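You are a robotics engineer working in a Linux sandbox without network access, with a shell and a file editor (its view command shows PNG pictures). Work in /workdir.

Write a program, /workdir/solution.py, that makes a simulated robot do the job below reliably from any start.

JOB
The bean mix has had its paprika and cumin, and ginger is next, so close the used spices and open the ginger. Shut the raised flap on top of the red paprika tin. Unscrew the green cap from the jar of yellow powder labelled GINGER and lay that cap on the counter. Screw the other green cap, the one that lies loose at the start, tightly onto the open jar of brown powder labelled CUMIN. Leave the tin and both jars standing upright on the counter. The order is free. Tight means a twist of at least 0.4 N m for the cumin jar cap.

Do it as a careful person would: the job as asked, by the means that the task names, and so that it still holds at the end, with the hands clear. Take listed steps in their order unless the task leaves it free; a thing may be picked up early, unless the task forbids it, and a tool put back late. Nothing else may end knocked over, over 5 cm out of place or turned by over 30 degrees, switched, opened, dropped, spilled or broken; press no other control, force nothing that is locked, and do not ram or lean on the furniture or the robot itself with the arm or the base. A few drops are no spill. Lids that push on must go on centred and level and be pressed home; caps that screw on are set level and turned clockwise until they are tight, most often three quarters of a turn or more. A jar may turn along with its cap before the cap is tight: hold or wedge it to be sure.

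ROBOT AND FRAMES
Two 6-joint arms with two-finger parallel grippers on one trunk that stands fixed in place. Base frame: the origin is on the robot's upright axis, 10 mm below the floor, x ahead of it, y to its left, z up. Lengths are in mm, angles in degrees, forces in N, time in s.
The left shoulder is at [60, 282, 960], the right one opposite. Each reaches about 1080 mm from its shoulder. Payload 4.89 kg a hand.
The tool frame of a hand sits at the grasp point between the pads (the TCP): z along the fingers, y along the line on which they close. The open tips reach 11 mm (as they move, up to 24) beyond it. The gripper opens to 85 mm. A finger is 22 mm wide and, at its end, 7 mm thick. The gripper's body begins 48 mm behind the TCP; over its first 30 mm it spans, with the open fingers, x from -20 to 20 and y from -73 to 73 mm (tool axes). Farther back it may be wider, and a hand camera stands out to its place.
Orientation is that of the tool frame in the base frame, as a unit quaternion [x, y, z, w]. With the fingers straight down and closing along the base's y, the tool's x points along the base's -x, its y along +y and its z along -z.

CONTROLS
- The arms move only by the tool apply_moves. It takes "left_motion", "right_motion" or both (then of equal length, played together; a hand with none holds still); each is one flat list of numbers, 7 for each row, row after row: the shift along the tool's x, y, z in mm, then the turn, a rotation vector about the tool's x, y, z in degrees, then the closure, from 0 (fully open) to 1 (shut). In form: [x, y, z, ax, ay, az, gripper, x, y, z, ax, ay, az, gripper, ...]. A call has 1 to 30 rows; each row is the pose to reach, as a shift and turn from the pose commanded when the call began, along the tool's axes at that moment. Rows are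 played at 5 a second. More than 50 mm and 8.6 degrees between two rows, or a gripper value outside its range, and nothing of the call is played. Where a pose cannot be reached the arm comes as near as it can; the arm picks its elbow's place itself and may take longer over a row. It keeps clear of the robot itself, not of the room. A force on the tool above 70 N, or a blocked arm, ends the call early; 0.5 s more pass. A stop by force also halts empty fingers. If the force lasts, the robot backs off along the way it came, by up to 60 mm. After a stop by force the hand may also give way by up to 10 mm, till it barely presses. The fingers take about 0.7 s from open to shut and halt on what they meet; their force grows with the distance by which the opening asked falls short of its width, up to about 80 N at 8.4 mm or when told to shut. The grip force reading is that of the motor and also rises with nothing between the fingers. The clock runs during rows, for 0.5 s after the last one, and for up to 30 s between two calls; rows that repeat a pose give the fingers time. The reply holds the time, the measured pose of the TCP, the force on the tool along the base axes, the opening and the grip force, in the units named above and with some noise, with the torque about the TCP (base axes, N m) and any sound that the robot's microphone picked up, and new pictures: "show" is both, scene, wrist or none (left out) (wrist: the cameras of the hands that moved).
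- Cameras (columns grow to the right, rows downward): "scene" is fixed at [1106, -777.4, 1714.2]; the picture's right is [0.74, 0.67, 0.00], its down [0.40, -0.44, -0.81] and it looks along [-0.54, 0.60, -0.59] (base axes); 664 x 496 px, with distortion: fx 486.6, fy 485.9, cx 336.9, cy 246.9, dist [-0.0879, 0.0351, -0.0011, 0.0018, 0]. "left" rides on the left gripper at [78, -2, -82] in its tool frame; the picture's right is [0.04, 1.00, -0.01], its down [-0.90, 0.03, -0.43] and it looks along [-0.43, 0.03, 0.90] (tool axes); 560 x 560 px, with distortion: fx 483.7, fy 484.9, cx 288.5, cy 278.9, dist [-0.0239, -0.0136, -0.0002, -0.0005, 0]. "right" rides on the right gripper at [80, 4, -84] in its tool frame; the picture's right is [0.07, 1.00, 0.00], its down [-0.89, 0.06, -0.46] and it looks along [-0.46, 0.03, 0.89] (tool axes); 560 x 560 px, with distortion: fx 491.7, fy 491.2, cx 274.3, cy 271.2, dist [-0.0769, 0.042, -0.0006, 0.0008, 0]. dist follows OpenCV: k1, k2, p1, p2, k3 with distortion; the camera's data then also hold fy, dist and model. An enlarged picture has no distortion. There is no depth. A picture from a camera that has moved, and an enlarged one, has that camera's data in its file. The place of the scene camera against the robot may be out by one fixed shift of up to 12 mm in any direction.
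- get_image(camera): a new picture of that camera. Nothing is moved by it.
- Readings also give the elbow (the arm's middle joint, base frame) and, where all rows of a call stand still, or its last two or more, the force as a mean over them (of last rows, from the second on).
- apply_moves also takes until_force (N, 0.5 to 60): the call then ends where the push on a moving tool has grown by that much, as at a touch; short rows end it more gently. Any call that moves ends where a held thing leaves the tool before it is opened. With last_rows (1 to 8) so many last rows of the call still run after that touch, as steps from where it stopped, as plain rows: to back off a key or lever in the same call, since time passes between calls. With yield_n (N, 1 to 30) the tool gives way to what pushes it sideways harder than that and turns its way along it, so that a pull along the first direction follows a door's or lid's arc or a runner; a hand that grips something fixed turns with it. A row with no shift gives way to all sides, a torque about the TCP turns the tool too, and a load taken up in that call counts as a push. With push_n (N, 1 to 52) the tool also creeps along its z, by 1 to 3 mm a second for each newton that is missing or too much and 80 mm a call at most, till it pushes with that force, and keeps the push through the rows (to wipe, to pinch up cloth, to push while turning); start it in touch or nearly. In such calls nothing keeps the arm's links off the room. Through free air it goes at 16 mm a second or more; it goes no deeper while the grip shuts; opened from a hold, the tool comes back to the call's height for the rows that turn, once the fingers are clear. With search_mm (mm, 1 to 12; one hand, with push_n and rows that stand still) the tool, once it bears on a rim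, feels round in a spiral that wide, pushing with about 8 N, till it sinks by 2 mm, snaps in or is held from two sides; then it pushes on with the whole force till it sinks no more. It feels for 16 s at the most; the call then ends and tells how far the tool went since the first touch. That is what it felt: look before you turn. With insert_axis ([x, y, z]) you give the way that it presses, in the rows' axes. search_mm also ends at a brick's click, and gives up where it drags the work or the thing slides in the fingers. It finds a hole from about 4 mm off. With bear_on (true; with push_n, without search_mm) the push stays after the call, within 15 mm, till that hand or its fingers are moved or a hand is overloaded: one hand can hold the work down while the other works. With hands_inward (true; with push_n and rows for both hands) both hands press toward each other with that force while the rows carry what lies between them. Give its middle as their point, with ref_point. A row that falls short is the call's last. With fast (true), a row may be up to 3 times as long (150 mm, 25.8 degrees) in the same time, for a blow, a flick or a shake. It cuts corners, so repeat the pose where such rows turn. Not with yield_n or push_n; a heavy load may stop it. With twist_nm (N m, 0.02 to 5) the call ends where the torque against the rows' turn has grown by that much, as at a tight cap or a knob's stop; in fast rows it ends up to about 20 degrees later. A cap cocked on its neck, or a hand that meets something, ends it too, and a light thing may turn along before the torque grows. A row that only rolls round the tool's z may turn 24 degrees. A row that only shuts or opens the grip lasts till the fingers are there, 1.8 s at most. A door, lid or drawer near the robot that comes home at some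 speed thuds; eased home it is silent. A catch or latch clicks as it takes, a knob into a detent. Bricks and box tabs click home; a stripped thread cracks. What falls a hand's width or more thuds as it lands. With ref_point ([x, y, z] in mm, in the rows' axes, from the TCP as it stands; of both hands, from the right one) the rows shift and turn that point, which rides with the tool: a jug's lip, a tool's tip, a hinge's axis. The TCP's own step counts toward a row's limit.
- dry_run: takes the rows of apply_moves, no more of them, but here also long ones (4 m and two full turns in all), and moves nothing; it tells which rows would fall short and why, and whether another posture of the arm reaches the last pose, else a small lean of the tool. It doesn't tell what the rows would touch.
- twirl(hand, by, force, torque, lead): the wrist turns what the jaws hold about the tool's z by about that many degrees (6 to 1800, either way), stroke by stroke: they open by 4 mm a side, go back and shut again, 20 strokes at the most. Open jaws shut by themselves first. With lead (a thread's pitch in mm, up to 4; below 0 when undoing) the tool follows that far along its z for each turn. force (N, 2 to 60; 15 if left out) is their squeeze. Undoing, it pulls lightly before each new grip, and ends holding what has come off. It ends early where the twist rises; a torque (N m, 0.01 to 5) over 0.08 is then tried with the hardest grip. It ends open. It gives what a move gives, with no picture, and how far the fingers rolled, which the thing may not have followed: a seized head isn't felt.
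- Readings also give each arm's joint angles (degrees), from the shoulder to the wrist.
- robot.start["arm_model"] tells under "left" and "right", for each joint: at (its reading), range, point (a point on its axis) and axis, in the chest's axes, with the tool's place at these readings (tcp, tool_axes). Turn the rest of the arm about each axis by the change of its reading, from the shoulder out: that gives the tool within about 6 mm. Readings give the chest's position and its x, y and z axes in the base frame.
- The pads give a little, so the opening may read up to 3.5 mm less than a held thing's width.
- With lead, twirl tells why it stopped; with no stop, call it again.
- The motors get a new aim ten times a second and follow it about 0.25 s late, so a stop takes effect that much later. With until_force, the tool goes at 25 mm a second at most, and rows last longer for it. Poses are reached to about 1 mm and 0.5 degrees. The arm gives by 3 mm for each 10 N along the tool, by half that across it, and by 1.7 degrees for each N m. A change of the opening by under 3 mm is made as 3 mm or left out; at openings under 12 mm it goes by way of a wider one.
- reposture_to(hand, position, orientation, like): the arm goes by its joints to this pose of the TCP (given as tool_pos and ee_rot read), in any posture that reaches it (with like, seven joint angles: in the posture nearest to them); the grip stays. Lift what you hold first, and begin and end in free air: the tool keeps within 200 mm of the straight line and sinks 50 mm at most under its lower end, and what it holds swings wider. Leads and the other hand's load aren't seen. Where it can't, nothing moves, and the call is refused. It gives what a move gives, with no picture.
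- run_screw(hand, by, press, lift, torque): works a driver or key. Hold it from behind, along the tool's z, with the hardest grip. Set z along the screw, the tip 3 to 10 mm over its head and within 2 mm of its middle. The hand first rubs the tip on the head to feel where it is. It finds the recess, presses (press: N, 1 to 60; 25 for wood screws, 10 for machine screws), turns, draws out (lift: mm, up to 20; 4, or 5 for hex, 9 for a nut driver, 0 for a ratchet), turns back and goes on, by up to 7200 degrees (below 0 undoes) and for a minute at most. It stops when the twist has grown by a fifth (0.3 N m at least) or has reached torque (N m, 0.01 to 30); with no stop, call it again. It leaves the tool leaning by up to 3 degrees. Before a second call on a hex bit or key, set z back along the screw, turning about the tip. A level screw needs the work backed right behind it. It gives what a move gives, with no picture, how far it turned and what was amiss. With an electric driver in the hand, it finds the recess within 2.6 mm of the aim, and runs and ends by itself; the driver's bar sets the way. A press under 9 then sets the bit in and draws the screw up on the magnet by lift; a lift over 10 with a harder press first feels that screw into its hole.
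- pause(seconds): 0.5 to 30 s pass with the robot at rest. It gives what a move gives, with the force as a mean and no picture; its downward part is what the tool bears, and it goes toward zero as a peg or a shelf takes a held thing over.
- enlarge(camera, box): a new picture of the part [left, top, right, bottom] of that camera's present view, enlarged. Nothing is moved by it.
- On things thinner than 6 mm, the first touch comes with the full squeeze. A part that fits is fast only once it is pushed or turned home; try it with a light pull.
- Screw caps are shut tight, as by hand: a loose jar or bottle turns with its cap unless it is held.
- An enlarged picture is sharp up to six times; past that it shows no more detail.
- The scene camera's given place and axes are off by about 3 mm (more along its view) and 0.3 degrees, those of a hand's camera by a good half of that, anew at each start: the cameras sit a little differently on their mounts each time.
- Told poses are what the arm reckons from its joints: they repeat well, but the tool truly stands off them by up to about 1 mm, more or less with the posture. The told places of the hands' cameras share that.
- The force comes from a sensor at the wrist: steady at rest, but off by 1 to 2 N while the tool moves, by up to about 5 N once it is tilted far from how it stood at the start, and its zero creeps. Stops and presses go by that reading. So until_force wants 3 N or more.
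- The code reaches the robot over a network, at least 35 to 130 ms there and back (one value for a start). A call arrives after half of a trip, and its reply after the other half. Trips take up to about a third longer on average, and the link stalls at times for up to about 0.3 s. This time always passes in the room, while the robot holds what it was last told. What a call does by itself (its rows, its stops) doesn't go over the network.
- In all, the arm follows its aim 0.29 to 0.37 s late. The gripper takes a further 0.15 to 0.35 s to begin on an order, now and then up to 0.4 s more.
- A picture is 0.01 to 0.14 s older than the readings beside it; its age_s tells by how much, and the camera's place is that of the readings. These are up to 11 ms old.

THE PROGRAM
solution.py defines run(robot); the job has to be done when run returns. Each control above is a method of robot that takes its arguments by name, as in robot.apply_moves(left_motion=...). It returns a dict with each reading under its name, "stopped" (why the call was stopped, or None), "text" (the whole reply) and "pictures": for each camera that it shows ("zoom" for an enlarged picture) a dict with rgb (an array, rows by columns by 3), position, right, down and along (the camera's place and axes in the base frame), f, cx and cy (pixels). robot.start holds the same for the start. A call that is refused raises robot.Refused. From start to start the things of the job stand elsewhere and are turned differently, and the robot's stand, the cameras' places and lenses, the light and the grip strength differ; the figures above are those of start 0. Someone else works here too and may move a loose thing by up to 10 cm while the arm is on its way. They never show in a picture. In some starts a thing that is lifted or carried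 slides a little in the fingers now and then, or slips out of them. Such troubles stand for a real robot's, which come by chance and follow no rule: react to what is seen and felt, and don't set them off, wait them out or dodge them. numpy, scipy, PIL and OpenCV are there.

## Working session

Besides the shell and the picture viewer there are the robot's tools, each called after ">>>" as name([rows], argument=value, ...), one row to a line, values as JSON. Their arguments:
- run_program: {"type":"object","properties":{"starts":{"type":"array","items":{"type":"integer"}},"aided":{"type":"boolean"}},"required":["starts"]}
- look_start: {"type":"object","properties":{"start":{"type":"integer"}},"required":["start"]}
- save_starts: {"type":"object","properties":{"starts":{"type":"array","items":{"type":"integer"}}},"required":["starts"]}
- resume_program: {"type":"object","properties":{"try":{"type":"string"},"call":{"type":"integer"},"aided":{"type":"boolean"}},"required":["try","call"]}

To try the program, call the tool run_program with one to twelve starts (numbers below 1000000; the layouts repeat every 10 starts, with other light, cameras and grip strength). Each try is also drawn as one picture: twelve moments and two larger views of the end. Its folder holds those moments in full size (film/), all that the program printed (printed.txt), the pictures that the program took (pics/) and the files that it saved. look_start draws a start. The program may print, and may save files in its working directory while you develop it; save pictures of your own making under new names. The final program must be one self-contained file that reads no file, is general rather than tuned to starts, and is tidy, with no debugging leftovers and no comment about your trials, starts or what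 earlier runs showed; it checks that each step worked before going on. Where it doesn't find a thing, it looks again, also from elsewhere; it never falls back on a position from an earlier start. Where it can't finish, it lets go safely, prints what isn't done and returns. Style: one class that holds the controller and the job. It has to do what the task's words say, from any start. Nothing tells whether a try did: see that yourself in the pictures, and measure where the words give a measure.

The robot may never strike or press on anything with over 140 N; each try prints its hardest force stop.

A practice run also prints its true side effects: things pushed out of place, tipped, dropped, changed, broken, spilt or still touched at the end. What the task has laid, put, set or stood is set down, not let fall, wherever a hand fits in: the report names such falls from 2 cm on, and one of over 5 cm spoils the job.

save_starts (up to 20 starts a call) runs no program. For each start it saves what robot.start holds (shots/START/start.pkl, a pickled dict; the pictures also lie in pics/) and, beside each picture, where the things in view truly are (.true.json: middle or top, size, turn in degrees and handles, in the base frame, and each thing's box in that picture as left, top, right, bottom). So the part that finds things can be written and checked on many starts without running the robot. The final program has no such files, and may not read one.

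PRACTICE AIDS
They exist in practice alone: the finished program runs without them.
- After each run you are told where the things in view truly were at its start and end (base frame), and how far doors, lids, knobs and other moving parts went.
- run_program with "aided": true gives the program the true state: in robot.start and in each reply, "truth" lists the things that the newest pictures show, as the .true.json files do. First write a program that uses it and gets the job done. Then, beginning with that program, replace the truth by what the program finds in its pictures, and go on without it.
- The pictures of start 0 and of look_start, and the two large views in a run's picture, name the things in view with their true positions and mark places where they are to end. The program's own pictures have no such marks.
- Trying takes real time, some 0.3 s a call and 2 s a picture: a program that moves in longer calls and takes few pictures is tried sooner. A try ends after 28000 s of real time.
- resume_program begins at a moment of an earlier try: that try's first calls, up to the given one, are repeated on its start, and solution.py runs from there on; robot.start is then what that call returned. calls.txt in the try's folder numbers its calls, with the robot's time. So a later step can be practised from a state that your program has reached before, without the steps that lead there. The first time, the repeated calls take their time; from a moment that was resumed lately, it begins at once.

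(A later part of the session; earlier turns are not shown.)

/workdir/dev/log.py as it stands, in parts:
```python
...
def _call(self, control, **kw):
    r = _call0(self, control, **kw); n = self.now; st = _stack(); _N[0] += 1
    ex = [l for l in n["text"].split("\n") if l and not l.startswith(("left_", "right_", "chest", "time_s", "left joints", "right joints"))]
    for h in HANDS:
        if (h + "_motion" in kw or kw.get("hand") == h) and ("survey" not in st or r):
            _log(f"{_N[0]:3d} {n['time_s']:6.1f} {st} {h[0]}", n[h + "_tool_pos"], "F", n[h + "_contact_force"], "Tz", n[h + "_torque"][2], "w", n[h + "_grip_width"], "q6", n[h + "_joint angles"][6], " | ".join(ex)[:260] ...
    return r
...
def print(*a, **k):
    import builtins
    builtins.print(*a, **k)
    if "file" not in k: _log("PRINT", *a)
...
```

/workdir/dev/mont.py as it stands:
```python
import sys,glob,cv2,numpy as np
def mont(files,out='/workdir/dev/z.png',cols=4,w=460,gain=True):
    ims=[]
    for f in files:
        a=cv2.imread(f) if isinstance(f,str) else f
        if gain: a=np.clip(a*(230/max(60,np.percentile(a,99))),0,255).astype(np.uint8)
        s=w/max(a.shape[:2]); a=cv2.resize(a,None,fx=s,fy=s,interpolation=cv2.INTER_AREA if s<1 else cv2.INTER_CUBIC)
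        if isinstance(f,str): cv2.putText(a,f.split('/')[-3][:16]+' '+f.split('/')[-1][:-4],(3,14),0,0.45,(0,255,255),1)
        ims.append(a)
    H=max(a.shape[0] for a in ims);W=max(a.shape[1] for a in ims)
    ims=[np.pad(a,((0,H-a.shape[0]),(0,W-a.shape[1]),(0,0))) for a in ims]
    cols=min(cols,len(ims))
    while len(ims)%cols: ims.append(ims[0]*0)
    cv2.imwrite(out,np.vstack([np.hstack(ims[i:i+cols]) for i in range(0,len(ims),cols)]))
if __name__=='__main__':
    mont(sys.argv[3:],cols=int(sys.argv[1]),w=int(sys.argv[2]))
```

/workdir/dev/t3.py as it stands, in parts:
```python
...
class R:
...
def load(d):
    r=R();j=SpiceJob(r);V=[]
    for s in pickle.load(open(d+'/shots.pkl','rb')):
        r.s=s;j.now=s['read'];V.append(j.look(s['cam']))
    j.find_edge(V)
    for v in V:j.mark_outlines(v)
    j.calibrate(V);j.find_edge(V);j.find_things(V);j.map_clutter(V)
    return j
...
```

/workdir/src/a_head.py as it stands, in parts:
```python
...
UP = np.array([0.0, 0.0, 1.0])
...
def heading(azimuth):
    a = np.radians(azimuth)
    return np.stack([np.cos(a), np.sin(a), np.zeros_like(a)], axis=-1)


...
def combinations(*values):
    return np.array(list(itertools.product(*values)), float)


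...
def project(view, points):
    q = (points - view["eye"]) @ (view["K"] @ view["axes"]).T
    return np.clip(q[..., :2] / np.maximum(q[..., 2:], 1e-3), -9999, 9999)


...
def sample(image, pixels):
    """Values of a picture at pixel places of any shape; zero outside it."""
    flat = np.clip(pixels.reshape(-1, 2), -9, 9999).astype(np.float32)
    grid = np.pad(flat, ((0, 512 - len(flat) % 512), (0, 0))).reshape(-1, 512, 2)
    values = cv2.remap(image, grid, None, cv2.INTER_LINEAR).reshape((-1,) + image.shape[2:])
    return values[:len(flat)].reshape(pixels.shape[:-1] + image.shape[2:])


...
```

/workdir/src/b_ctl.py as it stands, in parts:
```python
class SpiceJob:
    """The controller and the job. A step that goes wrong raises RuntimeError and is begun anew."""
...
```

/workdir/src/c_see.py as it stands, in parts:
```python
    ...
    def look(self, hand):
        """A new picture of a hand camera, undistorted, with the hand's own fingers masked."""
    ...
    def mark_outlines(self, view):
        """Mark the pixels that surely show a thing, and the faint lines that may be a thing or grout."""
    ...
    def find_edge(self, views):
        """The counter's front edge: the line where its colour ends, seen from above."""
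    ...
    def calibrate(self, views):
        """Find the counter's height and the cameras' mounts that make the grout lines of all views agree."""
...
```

>>> run_program(starts=[24,25])

```text
start 24: the program ran to its end; ended at 920 s after 502 calls; force stops 5, the hardest at 75 N; side effects: paprika tin was pushed out of place; picture: runs/007_start24/film.png
truly, at the start (base frame, mm): paprika tin sift flap middle [857.0, -271.0, 1010.0], turned to 102.5 degrees (shut 0.0, open 105.0); ginger jar middle [897.0, -87.0, 960.0], turned -91.0 degrees; cumin jar middle [807.0, 99.0, 960.0], turned 4.0 degrees
truly, at the end (base frame, mm): paprika tin sift flap middle [820.0, -142.0, 1010.0], turned to 105.0 degrees (shut 0.0, open 105.0); ginger jar middle [818.0, 173.0, 960.0], turned -84.0 degrees; cumin jar middle [808.0, 58.0, 960.0], turned 0.0 degrees
truly, parts that move: paprika tin sift flap turns from 0 (shut) to 105 (open) degrees: 102.5 at the start, 102.5 to 105 on the way, 105 at the end; paprika tin pour flap turns from 0 (shut) to 105 (open) degrees: -0 at the start, -0 to -0 on the way, -0 at the end; garlic grinder collar turns from 0 (shut) to 360 (open) degrees: 0 at the start, 0 to 0 on the way, 0 at the end; top drawer slides from 0 (shut) to 475 (open) mm: 0 at the start, 0 to 0 on the way, 0 at the end; second drawer slides from 0 (shut) to 475 (open) mm: 0 at the start, 0 to 0 on the way, 0 at the end; black pepper grinder collar turns from 0 (shut) to 360 (open) degrees: 0 at the start, 0 to 0 on the way, 0 at the end; pantry cupboard drawer slides from 0 (shut) to 475 (open) mm: 0 at the start, 0 to 0 on the way, 0 at the end
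Not done: shut the paprika tin

start 25: the program ran to its end; ended at 769 s after 439 calls; force stops 0; side effects: none; picture: runs/007_start25/film.png
truly, at the start (base frame, mm): paprika tin sift flap middle [920.0, -138.0, 1002.0], turned to 70.0 degrees (shut 0.0, open 105.0); ginger jar middle [960.0, 11.0, 951.0], turned 11.0 degrees; cumin jar middle [939.0, 92.0, 951.0], turned 49.0 degrees
truly, at the end (base frame, mm): paprika tin sift flap middle [911.0, -131.0, 988.0], turned to -0.0 degrees (shut 0.0, open 105.0); ginger jar middle [811.0, -61.0, 951.0], turned 9.0 degrees; cumin jar middle [840.0, 129.0, 951.0], turned 47.0 degrees
truly, parts that move: paprika tin sift flap turns from 0 (shut) to 105 (open) degrees: 70 at the start, -0 to 70 on the way, -0 at the end; paprika tin pour flap turns from 0 (shut) to 105 (open) degrees: -0 at the start, -0 to -0 on the way, -0 at the end; garlic grinder collar turns from 0 (shut) to 360 (open) degrees: 0 at the start, 0 to 0 on the way, 0 at the end; top drawer slides from 0 (shut) to 475 (open) mm: 0 at the start, 0 to 0 on the way, 0 at the end; black pepper grinder collar turns from 0 (shut) to 360 (open) degrees: -0 at the start, -0 to -0 on the way, -0 at the end; second drawer slides from 0 (shut) to 475 (open) mm: 0 at the start, 0 to 0 on the way, 0 at the end; crockery cupboard drawer slides from 0 (shut) to 475 (open) mm: 0 at the start, 0 to 0 on the way, 0 at the end
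shut_tin: the flap was not felt
shut_tin: the flap was not felt
shut_tin: the flap was not felt
shut_tin: the flap was not felt
shut_tin: the flap was not felt
Not done: shut the paprika tin
```

```bash
cd /workdir && sed -i 's/" | ".join(ex)\[:260\]/" | ".join(ex)[:260].replace("the force on the tool changed by as much as was asked","FORCE")/' dev/log.py; grep -v "withdraw" runs/007_start25/log.txt | cut -c1-250 | sed -n '1,22p'; echo ...; grep -v "withdraw" runs/007_start24/log.txt | grep -E "shut_tin|PRINT|tin \[" | cut -c1-290 | head -32
```

```text
      fit survey/survey/find_things cap [2, 3, 5] at [827.8 270.6 918.2 714.7] shift [-0.2 -1.4  0.3] scale 0.994 ev [0.97, 0.48, 0.0]
      fit survey/survey/find_things cap [2, 3, 5] at [ 958.2   10.1 1006.4  427. ] shift [ 2.2 -1.9 -0.1] scale 0.983 ev [0.96, 0.5, 0.0]
      fit survey/survey/find_things tin [2, 3, 5] at [ 924.  -144.   989.   495.3] shift [-12.   12.    1.6] scale 0.986 ev [0.82, 0.25, 0.14]
      fit survey/survey/find_things sifter [2, 3, 5] at [ 937.2   89.6 1003.3  347. ] shift [ 1.2 -2.4 -0.1] scale 1.006 ev [0.9, 0.28, 0.2]
SURVEY 33 34.0 counter 902.4 edge 752 -0.110 {'cap': 'cap', 'ginger': 'cap', 'tin': 'tin', 'cumin': 'sifter'} real 41
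 34   47.7 shut_tin/jaws r [479.6, -400.2, 1259.8] F [-0.4, 0.0, 0.6] Tz 0.01 w 0.0 q6 -28.4 
 35   53.2 shut_tin/travel/swing r [858.4, -190.8, 1122.3] F [-0.9, 0.1, 1.1] Tz -0.05 w 0.0 q6 139.4 
 36   54.5 shut_tin/travel/swing r [929.4, -168.6, 1082.8] F [-0.4, 0.1, 0.9] Tz -0.04 w 0.0 q6 141.1 
      fit shut_tin/confirm tin [37] at [ 925.6 -144.7  987.5  493.8] shift [ 1.6 -0.7 -1.4] scale 0.984 ev [0.88, 0.29, 0.19]
 38   57.1 shut_tin/reach_in/glide r [940.2, -158.1, 1041.4] F [-0.8, 0.2, 1.2] Tz -0.06 w 0.0 q6 141.3 
 39   59.8 shut_tin r [915.0, -132.3, 1027.5] F [-0.4, 0.2, 1.0] Tz -0.03 w 0.0 q6 143.8 
 40   63.7 shut_tin/touch_down/glide r [914.8, -131.8, 1014.7] F [-0.5, 0.4, 9.2] Tz -0.03 w 0.0 q6 143.8 heard: click
PRINT shut_tin: the flap was not felt
      fit survey/survey/find_things tin [48, 49, 51] at [ 924.4 -145.1  990.   674.8] shift [12.4 -9.1  2.4] scale 0.974 ev [0.94, 0.3, 0.01]
      fit survey/survey/find_things cap [48, 49, 51] at [827.9 270.5 918.1 584.3] shift [-0.1 -1.5  0.1] scale 0.995 ev [0.98, 0.48, 0.0]
      fit survey/survey/find_things cap [48, 49, 51] at [ 958.2   10.  1006.7  623.7] shift [ 2.2 -2.  -0.1] scale 0.980 ev [0.96, 0.49, 0.0]
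      fit survey/survey/find_things sifter [48, 49, 51] at [ 937.2   89.2 1003.3 1367.8] shift [ 1.2  1.2 -0.2] scale 0.998 ev [0.9, 0.26, 0.2]
SURVEY 79 113.0 counter 902.6 edge 752 -0.110 {'tin': 'tin', 'cap': 'cap', 'ginger': 'cap', 'cumin': 'sifter'} real 41
 80  126.5 shut_tin/jaws r [480.4, -400.4, 1260.0] F [-0.2, -0.1, 0.2] Tz -0.02 w 0.0 q6 -28.7 
 81  132.0 shut_tin/travel/swing r [828.9, -165.5, 1121.2] F [-1.0, -0.1, 1.5] Tz -0.03 w 0.0 q6 141.7 
 82  134.1 shut_tin/travel/swing r [899.2, -140.6, 1085.6] F [-0.8, 0.3, 0.7] Tz -0.05 w 0.0 q6 143.0 
      fit shut_tin/confirm tin [83] at [ 924.9 -143.9  989.5  675.1] shift [ 0.4  1.2 -0.5] scale 0.973 ev [1.0, 0.39, 0.03]
...
      fit survey/survey/find_things tin [2, 3, 5] at [ 857.9 -271.8  994.5  463.4] shift [-2.1 16.2  0.5] scale 0.969 ev [0.87, 0.3, 0.2]
 34   52.8 shut_tin/jaws r [479.6, -399.9, 1260.4] F [-0.5, 0.9, -0.3] Tz -0.03 w 0.0 q6 -28.7 
 35   58.4 shut_tin/travel/swing r [722.8, -325.5, 1159.5] F [0.0, 0.0, 0.5] Tz 0.0 w 0.0 q6 145.7 
 36   60.5 shut_tin/travel/swing r [861.0, -292.6, 1089.4] F [-0.5, 0.0, 0.8] Tz -0.01 w 0.0 q6 164.5 
      fit shut_tin/confirm tin [37] at [ 858.9 -272.   995.9  463.4] shift [ 1.  -0.2  1.4] scale 0.972 ev [0.8, 0.37, 0.36]
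 38   63.4 shut_tin/reach_in/glide r [861.4, -293.1, 1044.0] F [0.4, 0.0, 1.2] Tz 0.01 w 0.0 q6 164.5 
 39   66.2 shut_tin r [854.7, -260.7, 1042.5] F [0.0, 0.1, 1.0] Tz 0.0 w 0.0 q6 166.6 stopped in row 10 (right hand): the force on the tool changed by as much as was asked; the commanded pose now lies on the row's line, as far along as the tool got
 40   68.3 shut_tin/touch_down/glide r [854.9, -260.9, 1042.5] F [-0.3, 0.0, 2.0] Tz 0.01 w 0.0 q6 166.6 stopped in row 7 (right hand): the force on the tool changed by as much as was asked; the commanded pose now lies on the row's line, as far along as the tool got
 41   69.5 shut_tin/glide r [854.7, -258.3, 1042.3] F [0.9, -2.2, 20.3] Tz -0.01 w 0.0 q6 166.8 
 42   73.6 shut_tin/touch_down/glide r [854.4, -257.7, 1042.5] F [0.2, 0.0, 4.8] Tz -0.01 w 0.0 q6 166.8 stopped in row 17 (right hand): the force on the tool changed by as much as was asked; the commanded pose now lies on the row's line, as far along as the tool got
 43   74.7 shut_tin/glide r [854.0, -257.4, 1042.2] F [0.1, -1.1, 24.3] Tz -0.03 w 0.0 q6 167.2 
 44   80.2 shut_tin/touch_down/glide r [855.1, -258.0, 1042.7] F [-0.1, -0.4, 4.4] Tz -0.01 w 10.5 q6 166.7 stops so far: 1, the hardest at 73 N | stopped in row 24 (right hand): the force on the tool passed its limit at 73 N (the readings are from after the stop); the commanded pose is no
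 45   81.5 shut_tin/glide r [855.0, -257.5, 1042.2] F [0.7, -1.4, 26.8] Tz 0.0 w 0.0 q6 167.0 stops so far: 1, the hardest at 73 N
      fit survey/survey/find_things tin [53, 54, 56] at [ 852.2 -245.1  995.6  465.4] shift [-3.8 18.9  1. ] scale 0.976 ev [0.87, 0.28, 0.19]
 85  146.8 shut_tin/jaws r [479.7, -399.6, 1259.3] F [-0.3, 1.0, -0.3] Tz -0.01 w 0.0 q6 -28.5 stops so far: 1, the hardest at 73 N
 86  150.8 shut_tin/travel/swing r [858.3, -266.2, 1092.3] F [0.0, -0.6, 0.9] Tz -0.01 w 0.0 q6 -13.3 stops so far: 1, the hardest at 73 N
      fit shut_tin/confirm tin [87] at [ 852.  -244.4  995.2  465.8] shift [-0.2  0.7 -0.4] scale 0.976 ev [0.81, 0.43, 0.39]
 88  153.7 shut_tin/reach_in/glide r [858.3, -265.7, 1044.7] F [0.6, -0.3, 0.4] Tz 0.0 w 0.0 q6 -13.7 stops so far: 1, the hardest at 73 N
 89  156.5 shut_tin r [850.2, -233.0, 1042.7] F [0.4, -0.1, 1.7] Tz 0.0 w 0.0 q6 -11.4 stops so far: 1, the hardest at 73 N | stopped in row 10 (right hand): the force on the tool changed by as much as was asked; the commanded pose now lies on the row's line, as far along as the tool got
 90  158.7 shut_tin/touch_down/glide r [850.0, -233.2, 1042.7] F [0.4, 0.0, 1.7] Tz 0.0 w 0.0 q6 -11.4 stops so far: 1, the hardest at 73 N | stopped in row 8 (right hand): the force on the tool changed by as much as was asked; the commanded pose now lies on the row's line, as far along as
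 91  159.8 shut_tin/glide r [848.4, -231.2, 1042.2] F [1.8, -2.3, 18.5] Tz 0.0 w 0.0 q6 -10.8 stops so far: 1, the hardest at 73 N
 92  163.9 shut_tin/touch_down/glide r [848.6, -231.2, 1042.5] F [-0.2, 0.3, 4.5] Tz 0.0 w 0.0 q6 -11.0 stops so far: 1, the hardest at 73 N | stopped in row 17 (right hand): the force on the tool changed by as much as was asked; the commanded pose now lies on the row's line, as far along 
 93  165.0 shut_tin/glide r [847.5, -230.9, 1042.4] F [0.7, -1.2, 21.4] Tz 0.0 w 0.0 q6 -11.1 stops so far: 1, the hardest at 73 N
 94  170.5 shut_tin/touch_down/glide r [847.0, -230.9, 1041.9] F [-0.7, -3.1, 70.2] Tz 0.02 w 0.0 q6 -11.4 stops so far: 1, the hardest at 73 N
 95  171.4 shut_tin/touch_down/glide r [848.0, -231.2, 1042.7] F [0.1, 0.4, 4.5] Tz 0.0 w 2.4 q6 -11.5 stops so far: 2, the hardest at 75 N | stopped in row 1 (right hand): the force on the tool passed its limit at 75 N (the readings are from after the stop); the commanded pose is now the 
 96  172.5 shut_tin/glide r [848.7, -231.1, 1042.4] F [0.5, -1.2, 23.7] Tz 0.01 w 0.0 q6 -11.3 stops so far: 2, the hardest at 75 N
      fit survey/survey/find_things tin [103, 104, 106] at [ 845.1 -220.1  994.   465.4] shift [  5.1 -12.1   0.1] scale 0.969 ev [0.87, 0.29, 0.24]
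135  234.4 shut_tin/jaws r [480.5, -400.1, 1259.7] F [-0.1, 1.0, -0.4] Tz -0.01 w 0.0 q6 -28.6 stops so far: 2, the hardest at 75 N
136  239.5 shut_tin/travel/swing r [850.2, -240.0, 1087.8] F [0.2, -0.1, 0.3] Tz 0.01 w 0.0 q6 -11.7 stops so far: 2, the hardest at 75 N
      fit shut_tin/confirm tin [137] at [ 844.  -219.5  994.7  465.7] shift [-1.   0.6  0.7] scale 0.971 ev [0.81, 0.43, 0.4]
138  242.2 shut_tin/reach_in/glide r [850.2, -240.8, 1044.7] F [0.2, 0.2, 1.0] Tz 0.01 w 0.0 q6 -11.9 stops so far: 2, the hardest at 75 N
139  244.9 shut_tin r [842.7, -209.8, 1042.7] F [0.4, 0.1, 1.7] Tz 0.0 w 0.0 q6 -9.7 stops so far: 2, the hardest at 75 N | stopped in row 10 (right hand): the force on the tool changed by as much as was asked; the commanded pose now lies on the row's line, as far along as the tool got
```

View /workdir/runs/007_start25/film.png

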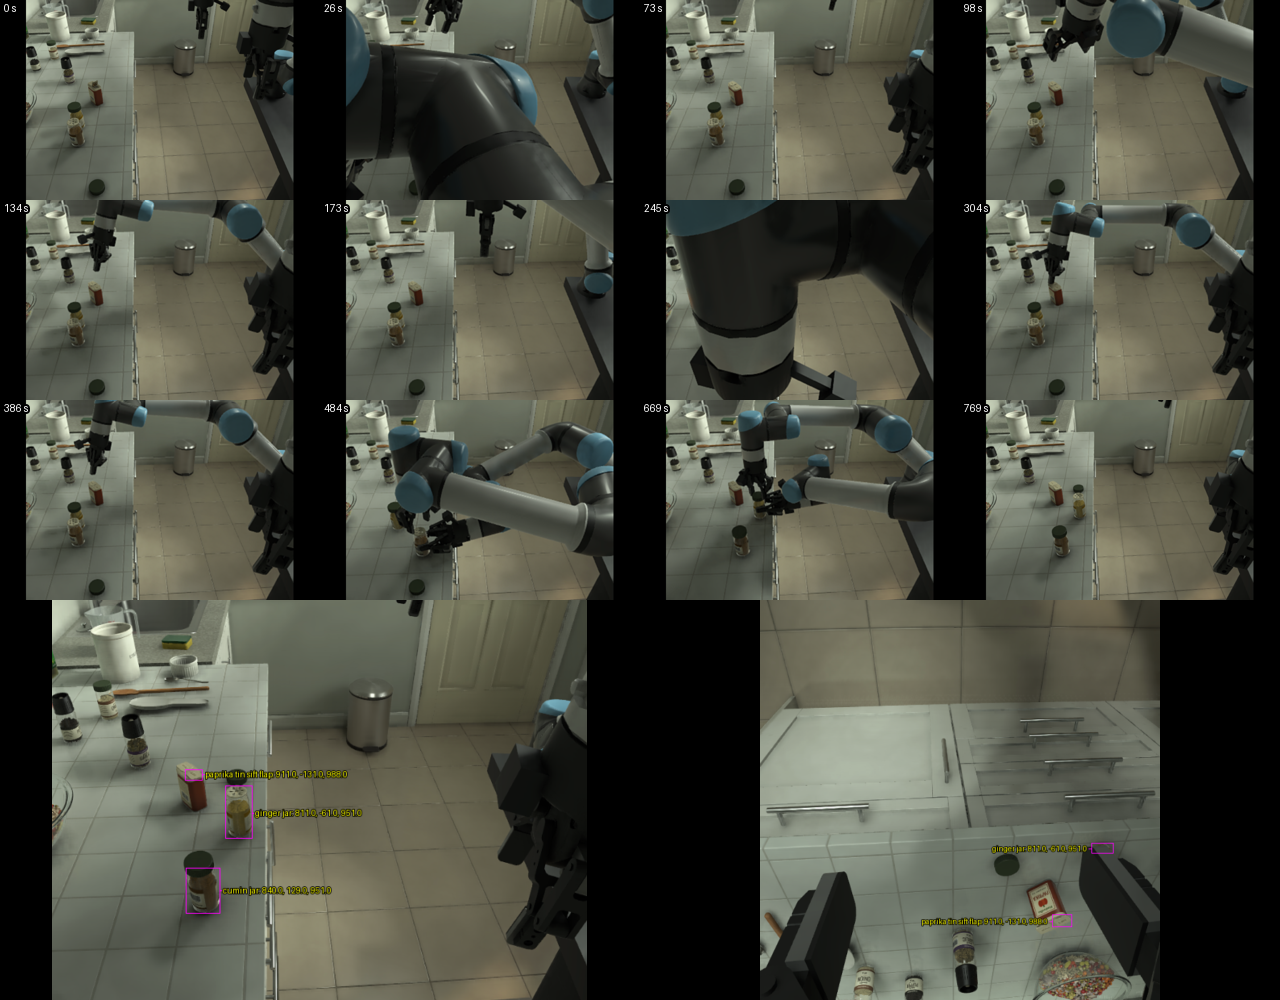

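```bash
cd /workdir && ls runs/007_start24/film; grep -v "withdraw" runs/007_start25/log.txt | grep -vE "shut_tin|find_things" | sed 's/stopped in row \([0-9]*\) ([a-z ]*): the force on the tool changed.*/FORCE \1/' | cut -c1-230 | tail -n +6
```

```text
00_0s.png
01_53s.png
02_75s.png
03_118s.png
04_157s.png
05_220s.png
06_276s.png
07_390s.png
08_489s.png
09_678s.png
10_798s.png
11_920s.png
SURVEY 263 433.9 counter 903.0 edge 752 -0.110 {'tin': 'tin', 'cap': 'cap', 'ginger': 'cap', 'cumin': 'sifter'} real 48
PLAN cumin right (10.0, 50.0, -1) [937.1  89.6 903. ] 14.0 -> [837.1 129.6 903. ] 14.0 11 True real 1
264  448.8 close_cumin/hold_jar/jaws r [480.0, -399.8, 1259.2] F [-0.3, 0.1, 0.9] Tz 0.0 w 70.3 q6 -28.3 
265  449.9 close_cumin/hold_jar/travel/travel/swing r [480.1, -399.9, 1260.3] F [-0.1, 0.1, 0.8] Tz 0.0 w 70.3 q6 -28.7 
266  453.6 close_cumin/hold_jar/travel r [570.2, -300.1, 1200.2] F [0.1, 2.8, 2.2] Tz -0.42 w 70.3 q6 -6.3 
267  458.3 close_cumin/hold_jar/travel/swing r [849.9, 69.0, 970.8] F [-0.2, 2.4, 2.9] Tz -0.39 w 70.3 q6 2.5 
      fit close_cumin/hold_jar/confirm sifter [268] at [ 936.8   90.5 1001.7 1188.7] shift [-0.3  0.9 -2.1] scale 1.003 ev [0.99, 0.29, 0.27]
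269  462.6 close_cumin/hold_jar/reach_in/glide r [930.6, 87.1, 953.5] F [-0.1, 2.8, 2.6] Tz -0.43 w 70.3 q6 1.8 
270  464.0 close_cumin/hold_jar/grasp/jaws r [930.6, 87.2, 953.4] F [-0.2, 2.4, 2.4] Tz -0.37 w 51.3 q6 1.7 
271  466.2 close_cumin/hold_jar/grasp/jaws r [930.5, 87.0, 953.6] F [-0.7, 2.3, 2.5] Tz -0.4 w 45.2 q6 1.8 
272  467.5 close_cumin/hold_jar/glide r [930.4, 87.9, 962.0] F [0.4, 2.8, 1.1] Tz -0.44 w 45.2 q6 1.8 
273  470.4 close_cumin/hold_jar r [830.4, 127.4, 962.1] F [0.4, 2.5, 1.6] Tz -0.39 w 45.2 q6 3.4 
274  473.2 close_cumin/hold_jar/touch_down/glide r [830.8, 127.8, 953.7] F [-0.1, 2.7, 3.3] Tz -0.42 w 45.2 q6 3.4 FORCE 12
275  474.9 close_cumin/hold_jar/jaws r [830.8, 127.8, 953.7] F [-0.2, 2.6, 3.1] Tz -0.41 w 58.1 q6 3.4 
276  475.8 close_cumin/hold_jar/glide r [830.8, 127.8, 953.7] F [0.0, 2.5, 3.0] Tz -0.39 w 58.1 q6 3.4 
277  477.6 close_cumin/hold_jar/grasp/jaws r [829.8, 127.7, 953.7] F [0.8, 2.1, 2.5] Tz -0.37 w 45.2 q6 3.3 
      fit close_cumin/hold_jar/confirm sifter [278] at [ 838.7  129.1 1001.7 1725.6] shift [ 1.6 -0.5 -2.1] scale 1.001 ev [0.98, 0.4, 0.29]
279  479.4 close_cumin/sight/jaws l [480.3, 400.2, 1260.0] F [-0.4, 0.4, 0.4] Tz -0.01 w 62.3 q6 -28.7 
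280  484.1 close_cumin/sight/hover/travel/swing l [836.8, 128.7, 1041.3] F [-0.5, 0.9, 0.6] Tz 0.0 w 62.3 q6 -18.7 
281  485.9 close_cumin/sight/roll l [836.7, 129.1, 1041.8] F [-0.1, 1.2, 1.2] Tz -0.01 w 62.3 q6 -120.3 
283  488.1 close_cumin/sight/roll l [836.7, 129.1, 1041.8] F [0.1, 0.8, 0.8] Tz -0.01 w 62.3 q6 0.3 
285  490.1 close_cumin/sight/roll l [836.8, 129.4, 1041.8] F [-0.3, 1.1, 0.7] Tz -0.01 w 62.3 q6 120.1 
      fit close_cumin/sight/confirm sifter [282, 284, 286] at [ 840.2  129.6 1001.6 1725.8] shift [ 3.1  0.  -2.2] scale 1.002 ev [0.94, 0.47, 0.22]
287  491.4 close_cumin/pick_cap/jaws l [836.8, 129.4, 1041.6] F [-0.2, 1.1, 0.5] Tz 0.0 w 62.3 q6 119.9 
288  496.2 close_cumin/pick_cap/travel/swing l [828.1, 271.2, 972.2] F [-1.1, 0.5, 1.2] Tz 0.0 w 62.3 q6 0.9 
      fit close_cumin/pick_cap/confirm cap [289] at [ 827.   271.   918.7 1988. ] shift [-0.8  0.2  0.2] scale 0.995 ev [0.92, 0.57, 0.0]
290  498.8 close_cumin/pick_cap/reach_in/glide l [827.2, 271.0, 927.5] F [-0.7, 0.8, 1.5] Tz 0.0 w 62.3 q6 1.5 
291  501.6 close_cumin/pick_cap/touch_down/glide l [827.1, 271.3, 919.8] F [-0.9, 0.4, 2.3] Tz 0.0 w 62.3 q6 1.4 FORCE 11
292  502.4 close_cumin/pick_cap/glide l [827.2, 269.9, 926.1] F [-1.0, 0.8, 0.6] Tz -0.01 w 62.3 q6 1.0 
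293  503.9 close_cumin/pick_cap/grasp/jaws l [827.2, 270.0, 926.2] F [-0.5, 0.7, 0.8] Tz 0.0 w 51.3 q6 0.9 
294  505.5 close_cumin/pick_cap/grasp/jaws l [827.2, 269.9, 926.5] F [-0.4, 0.7, 1.1] Tz 0.01 w 46.0 q6 1.0 
295  507.4 close_cumin/pick_cap/back_off/glide l [827.0, 270.2, 970.7] F [-0.3, 0.3, -0.5] Tz -0.01 w 46.0 q6 1.0 
296  511.2 close_cumin/hover/travel/swing l [840.3, 129.5, 1042.2] F [-0.6, 0.5, 0.9] Tz 0.0 w 46.0 q6 -4.1 
297  512.5 close_cumin/seat_cap/glide l [840.7, 130.5, 1034.7] F [-0.5, 0.6, 1.4] Tz 0.02 w 46.0 q6 -4.0 
298  515.2 close_cumin/seat_cap/touch_down/glide l [840.2, 130.6, 1026.8] F [0.0, 0.9, 1.8] Tz 0.01 w 46.0 q6 -4.0 FORCE 11
299  519.2 close_cumin/seat_cap l [838.9, 130.5, 1017.8] F [-0.7, 0.7, 2.1] Tz 0.0 w 46.0 q6 -4.0 the left tool went since the first touch: [-1.3, -0.2, -7.4] | stopped in row 2 (left hand): it sank and bears again, or is held fro
300  520.6 close_cumin/tighten/regrip/jaws l [838.9, 130.5, 1017.7] F [-0.6, 1.1, 0.7] Tz 0.0 w 57.8 q6 -4.0 
301  523.1 close_cumin/tighten/regrip/roll l [839.0, 130.6, 1017.5] F [-0.3, 0.3, 0.5] Tz 0.0 w 57.8 q6 165.1 
302  524.0 close_cumin/tighten/regrip/glide l [839.9, 129.6, 1017.3] F [-0.4, 0.0, 0.9] Tz -0.01 w 57.8 q6 164.9 
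303  526.4 close_cumin/tighten/regrip/grasp/jaws l [840.0, 129.8, 1017.6] F [-0.6, 0.1, 0.8] Tz 0.0 w 46.0 q6 165.0 
304  532.0 close_cumin/tighten/roll l [840.4, 130.0, 1015.3] F [-2.6, 2.3, 2.0] Tz -0.02 w 46.0 q6 -55.0 
305  536.5 close_cumin/tighten/roll l [840.2, 128.7, 1014.8] F [-1.1, 0.3, 1.0] Tz 0.07 w 46.0 q6 -105.6 stopped in row 20 (left hand): the torque grew by the amount asked; the commanded pose is now the measured one
306  537.7 close_cumin/tighten l [840.3, 128.8, 1014.8] F [-0.6, 0.2, 0.8] Tz 0.36 w 46.0 q6 -106.2 
307  539.0 close_cumin/tighten l [840.3, 128.7, 1014.8] F [-0.4, 0.0, 0.4] Tz 0.75 w 46.0 q6 -107.1 
      fit close_cumin/confirm cap [312] at [ 838.8  128.6 1004.9 1069. ] shift [-1.4 -1.  -2.1] scale 1.002 ev [0.98, 0.72, 0.0]
SURVEY 353 602.1 counter 902.8 edge 752 -0.110 {'tin': 'tin', 'cumin': 'cap', 'ginger': 'cap'} real 49
PLAN ginger left (10.0, 50.0, -1) [958.5  10.1 902.8] 7.0 -> [808.5 -59.9 902.8] 7.0 16 True real 2
354  617.0 open_ginger/hold_jar/jaws l [480.3, 399.6, 1260.1] F [-0.4, 0.8, 0.2] Tz 0.0 w 70.3 q6 -28.3 
355  618.1 open_ginger/hold_jar/travel/travel/swing l [480.3, 399.6, 1260.2] F [-0.7, 0.3, 0.0] Tz 0.0 w 70.3 q6 -28.6 
356  621.8 open_ginger/hold_jar/travel l [569.8, 299.8, 1200.0] F [1.1, -1.4, 0.7] Tz 0.19 w 70.3 q6 -6.0 
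357  626.4 open_ginger/hold_jar/travel/swing l [869.3, -0.6, 969.6] F [1.3, -1.1, 0.6] Tz 0.18 w 70.3 q6 6.9 
      fit open_ginger/hold_jar/confirm cap [358] at [ 957.4   13.8 1006.  1888.9] shift [-1.1  3.8 -0.6] scale 0.986 ev [0.55, 0.36, 0.0]
359  630.6 open_ginger/hold_jar/reach_in/glide l [951.4, 8.7, 953.3] F [0.9, -1.0, 0.7] Tz 0.16 w 70.3 q6 6.1 
360  632.1 open_ginger/hold_jar/grasp/jaws l [951.7, 9.6, 952.9] F [0.9, -1.1, 0.7] Tz 0.18 w 51.3 q6 6.0 
361  633.9 open_ginger/hold_jar/grasp/jaws l [951.6, 9.1, 952.9] F [0.6, -0.9, 1.1] Tz 0.2 w 44.8 q6 6.1 
362  635.4 open_ginger/hold_jar/glide l [951.4, 9.1, 962.5] F [0.7, -1.6, -1.3] Tz 0.25 w 44.8 q6 6.1 
363  639.2 open_ginger/hold_jar l [801.9, -61.0, 962.2] F [0.4, -1.1, -0.9] Tz 0.18 w 44.8 q6 8.8 
364  642.0 open_ginger/hold_jar/touch_down/glide l [802.3, -60.6, 953.2] F [1.1, -2.6, 1.2] Tz 0.33 w 44.8 q6 8.9 FORCE 11
365  643.4 open_ginger/hold_jar/jaws l [802.3, -60.6, 953.2] F [1.1, -2.3, 0.8] Tz 0.35 w 58.5 q6 8.9 
366  644.3 open_ginger/hold_jar/glide l [801.1, -60.7, 954.2] F [1.1, -1.9, 0.9] Tz 0.29 w 58.5 q6 8.4 
367  646.5 open_ginger/hold_jar/grasp/jaws l [801.0, -60.8, 954.2] F [0.9, -1.6, 0.9] Tz 0.25 w 44.8 q6 8.4 
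      fit open_ginger/hold_jar/confirm cap [368] at [ 808.5  -58.3 1006.6 1643.8] shift [-0.1  1.7  0. ] scale 0.986 ev [0.83, 0.58, 0.0]
369  648.2 open_ginger/sight/jaws r [479.7, -399.6, 1260.5] F [0.0, 0.6, 1.1] Tz -0.01 w 61.9 q6 -27.9 
370  653.4 open_ginger/sight/hover/travel/swing r [808.0, -59.8, 1041.6] F [-0.3, 0.0, 1.6] Tz 0.02 w 61.9 q6 -28.4 
371  655.0 open_ginger/sight/roll r [808.0, -59.9, 1041.4] F [-0.1, -0.3, 1.3] Tz 0.01 w 61.9 q6 -120.3 
373  657.1 open_ginger/sight/roll r [808.4, -59.7, 1041.2] F [-0.2, 0.0, 0.9] Tz 0.02 w 61.9 q6 0.4 
375  659.1 open_ginger/sight/roll r [808.2, -59.6, 1041.4] F [-0.1, -0.1, 1.3] Tz 0.0 w 61.9 q6 120.0 
      fit open_ginger/sight/confirm cap [372, 374, 376] at [ 811.   -61.  1006.5 1430.2] shift [ 2.5 -1.1 -0.1] scale 0.992 ev [0.83, 0.55, 0.0]
377  661.2 open_ginger/unscrew/reach_in/glide r [811.3, -60.5, 1017.4] F [-0.4, 0.1, 1.5] Tz 0.03 w 61.9 q6 119.7 
378  662.7 open_ginger/unscrew/regrip/jaws r [811.3, -60.4, 1017.4] F [-0.5, 0.0, 1.4] Tz 0.01 w 57.4 q6 119.7 
379  664.0 open_ginger/unscrew/regrip/roll r [811.3, -60.4, 1017.3] F [-0.2, -0.2, 1.5] Tz 0.0 w 57.4 q6 160.2 
380  664.8 open_ginger/unscrew/regrip/glide r [810.1, -61.7, 1017.3] F [-0.1, 0.1, 1.0] Tz 0.02 w 57.4 q6 159.9 
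381  666.5 open_ginger/unscrew/regrip/grasp/jaws r [810.3, -61.5, 1017.4] F [-1.1, 0.0, 1.8] Tz 0.01 w 45.6 q6 159.8 
382  668.7 open_ginger/unscrew/roll r [810.6, -61.4, 1017.7] F [0.0, -0.2, 1.3] Tz 0.0 w 45.6 q6 129.9 
383  673.4 open_ginger/unscrew/roll r [810.3, -61.4, 1020.3] F [-0.3, 0.6, 1.0] Tz -0.02 w 45.6 q6 -160.2 
384  674.2 open_ginger/unscrew/glide r [810.2, -61.3, 1020.4] F [0.0, 0.2, 1.2] Tz -0.01 w 45.6 q6 -160.2 
385  675.7 open_ginger/unscrew/regrip/jaws r [810.2, -61.3, 1020.4] F [0.1, 0.2, 1.2] Tz -0.02 w 57.4 q6 -160.2 
386  679.7 open_ginger/unscrew/regrip/roll r [810.6, -61.5, 1020.2] F [0.1, -0.1, 1.1] Tz 0.03 w 57.4 q6 160.3 
387  680.6 open_ginger/unscrew/regrip/glide r [810.8, -61.5, 1020.1] F [-0.2, 0.2, 1.0] Tz 0.02 w 57.4 q6 160.2 
388  682.2 open_ginger/unscrew/regrip/grasp/jaws r [811.3, -61.0, 1020.9] F [-0.4, 0.3, 1.1] Tz 0.02 w 46.4 q6 160.2 
389  684.5 open_ginger/unscrew/roll r [811.1, -60.8, 1021.0] F [-0.4, 0.2, 0.9] Tz 0.02 w 46.4 q6 130.1 
390  689.1 open_ginger/unscrew/roll r [811.0, -61.1, 1024.0] F [0.3, 0.1, 0.9] Tz 0.0 w 46.4 q6 -159.9 
391  691.8 open_ginger/unscrew/glide r [811.0, -61.1, 1037.6] F [0.3, -0.2, 1.0] Tz -0.01 w 46.4 q6 -159.8 
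392  692.6 open_ginger/lay_cap/back_off/glide r [810.9, -60.8, 1043.8] F [-0.2, 0.0, 0.7] Tz -0.02 w 46.4 q6 -159.8 
393  698.2 open_ginger/lay_cap/travel/swing r [810.6, -152.4, 1067.8] F [0.0, 0.0, 1.4] Tz 0.03 w 46.4 q6 -46.2 
394  703.5 open_ginger/lay_cap/travel/swing r [846.8, -235.0, 972.6] F [0.3, 0.4, 0.9] Tz 0.01 w 46.4 q6 87.2 
395  705.7 open_ginger/lay_cap/glide r [846.7, -236.5, 935.1] F [0.1, 0.3, 1.0] Tz 0.01 w 46.4 q6 87.5 
396  708.1 open_ginger/lay_cap/touch_down/glide r [846.8, -236.4, 929.5] F [0.4, 0.1, 1.5] Tz 0.02 w 46.4 q6 87.6 FORCE 9
397  709.5 open_ginger/lay_cap/jaws r [846.8, -236.4, 929.5] F [0.2, -0.2, 1.4] Tz 0.02 w 61.9 q6 87.6 
SURVEY 439 769.2 counter 902.8 edge 752 -0.110 {'tin': 'tin', 'cumin': 'cap', 'cap': 'cap', 'ginger': 'sifter'} real 42
PRINT Not done: shut the paprika tin
```

View /workdir/runs/007_start24/film.png

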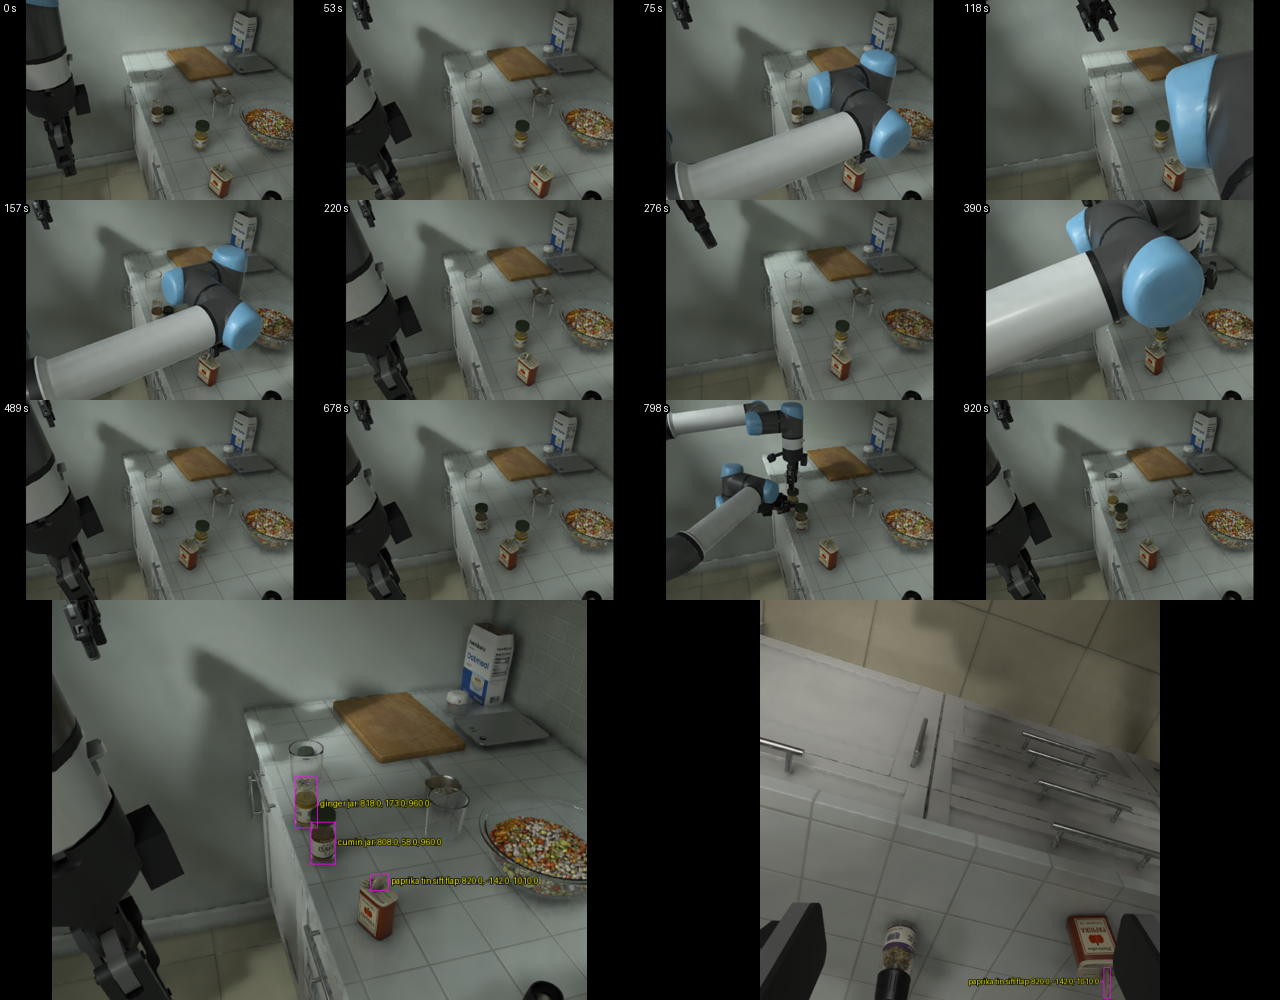

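```bash
cd /workdir
cat > dev/t5.py <<'EOF'
import sys; sys.path.insert(0,'dev')
from t3 import *
def views(d):
    r=R();j=SpiceJob(r);V=[]
    for s in pickle.load(open(d+'/shots.pkl','rb')):
        r.s=s;j.now=s['read'];V.append(j.look(s['cam']))
    j.find_edge(V)
    for v in V:j.mark_outlines(v)
    j.calibrate(V);j.find_edge(V)
    j.things=pickle.load(open(d+'/map.pkl','rb'))['things']
    return j,V
if __name__=='__main__':
  for d in sorted(glob.glob('runs/006_start*')):
    j,V=views(d);T=pickle.load(open(f'truth/{d[-1]}.pkl','rb'));tin=j.things['tin']
    s=heading(tin['yaw']);h=np.cross(UP,s);hinge=tin['top']+4*s+2*UP
    A=np.arange(20.,131,2);a=np.radians(A)[:,None,None]
    r,l=combinations((22,25,28),(-11,-5,5,11)).T[...,None]
    P=hinge+r*(np.cos(a)*s+np.sin(a)*UP)+l*h
    c=np.array([sample(v['cream'],project(v,P)).mean(-1) for v in V]).sum(0)
    k=ndimage.gaussian_filter1d(c,1.5,mode='nearest')-ndimage.gaussian_filter1d(c,6,mode='nearest')
    print(d[-2:],T['paprika tin sift flap']['now'],A[k.argmax()],round(k.max(),2),'2nd',round(k[abs(A-A[k.argmax()])>12].max(),2),'yaw',round(tin['yaw']%360))
EOF
python dev/t5.py
```

```text
20 101.7 104.0 1.58 2nd 0.18 yaw 50
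21 91.6 94.0 0.64 2nd 0.18 yaw 145
22 83.8 86.0 0.99 2nd 0.21 yaw 142
23 98.6 100.0 1.53 2nd 0.15 yaw 57
24 102.5 102.0 1.45 2nd 0.19 yaw 103
25 70.0 70.0 1.34 2nd 0.36 yaw 135
26 96.3 96.0 1.51 2nd 0.18 yaw 78
27 78.2 80.0 1.1 2nd 0.28 yaw 144
28 99.4 100.0 1.43 2nd 0.25 yaw 117
29 72.3 74.0 1.17 2nd 0.35 yaw 133
```

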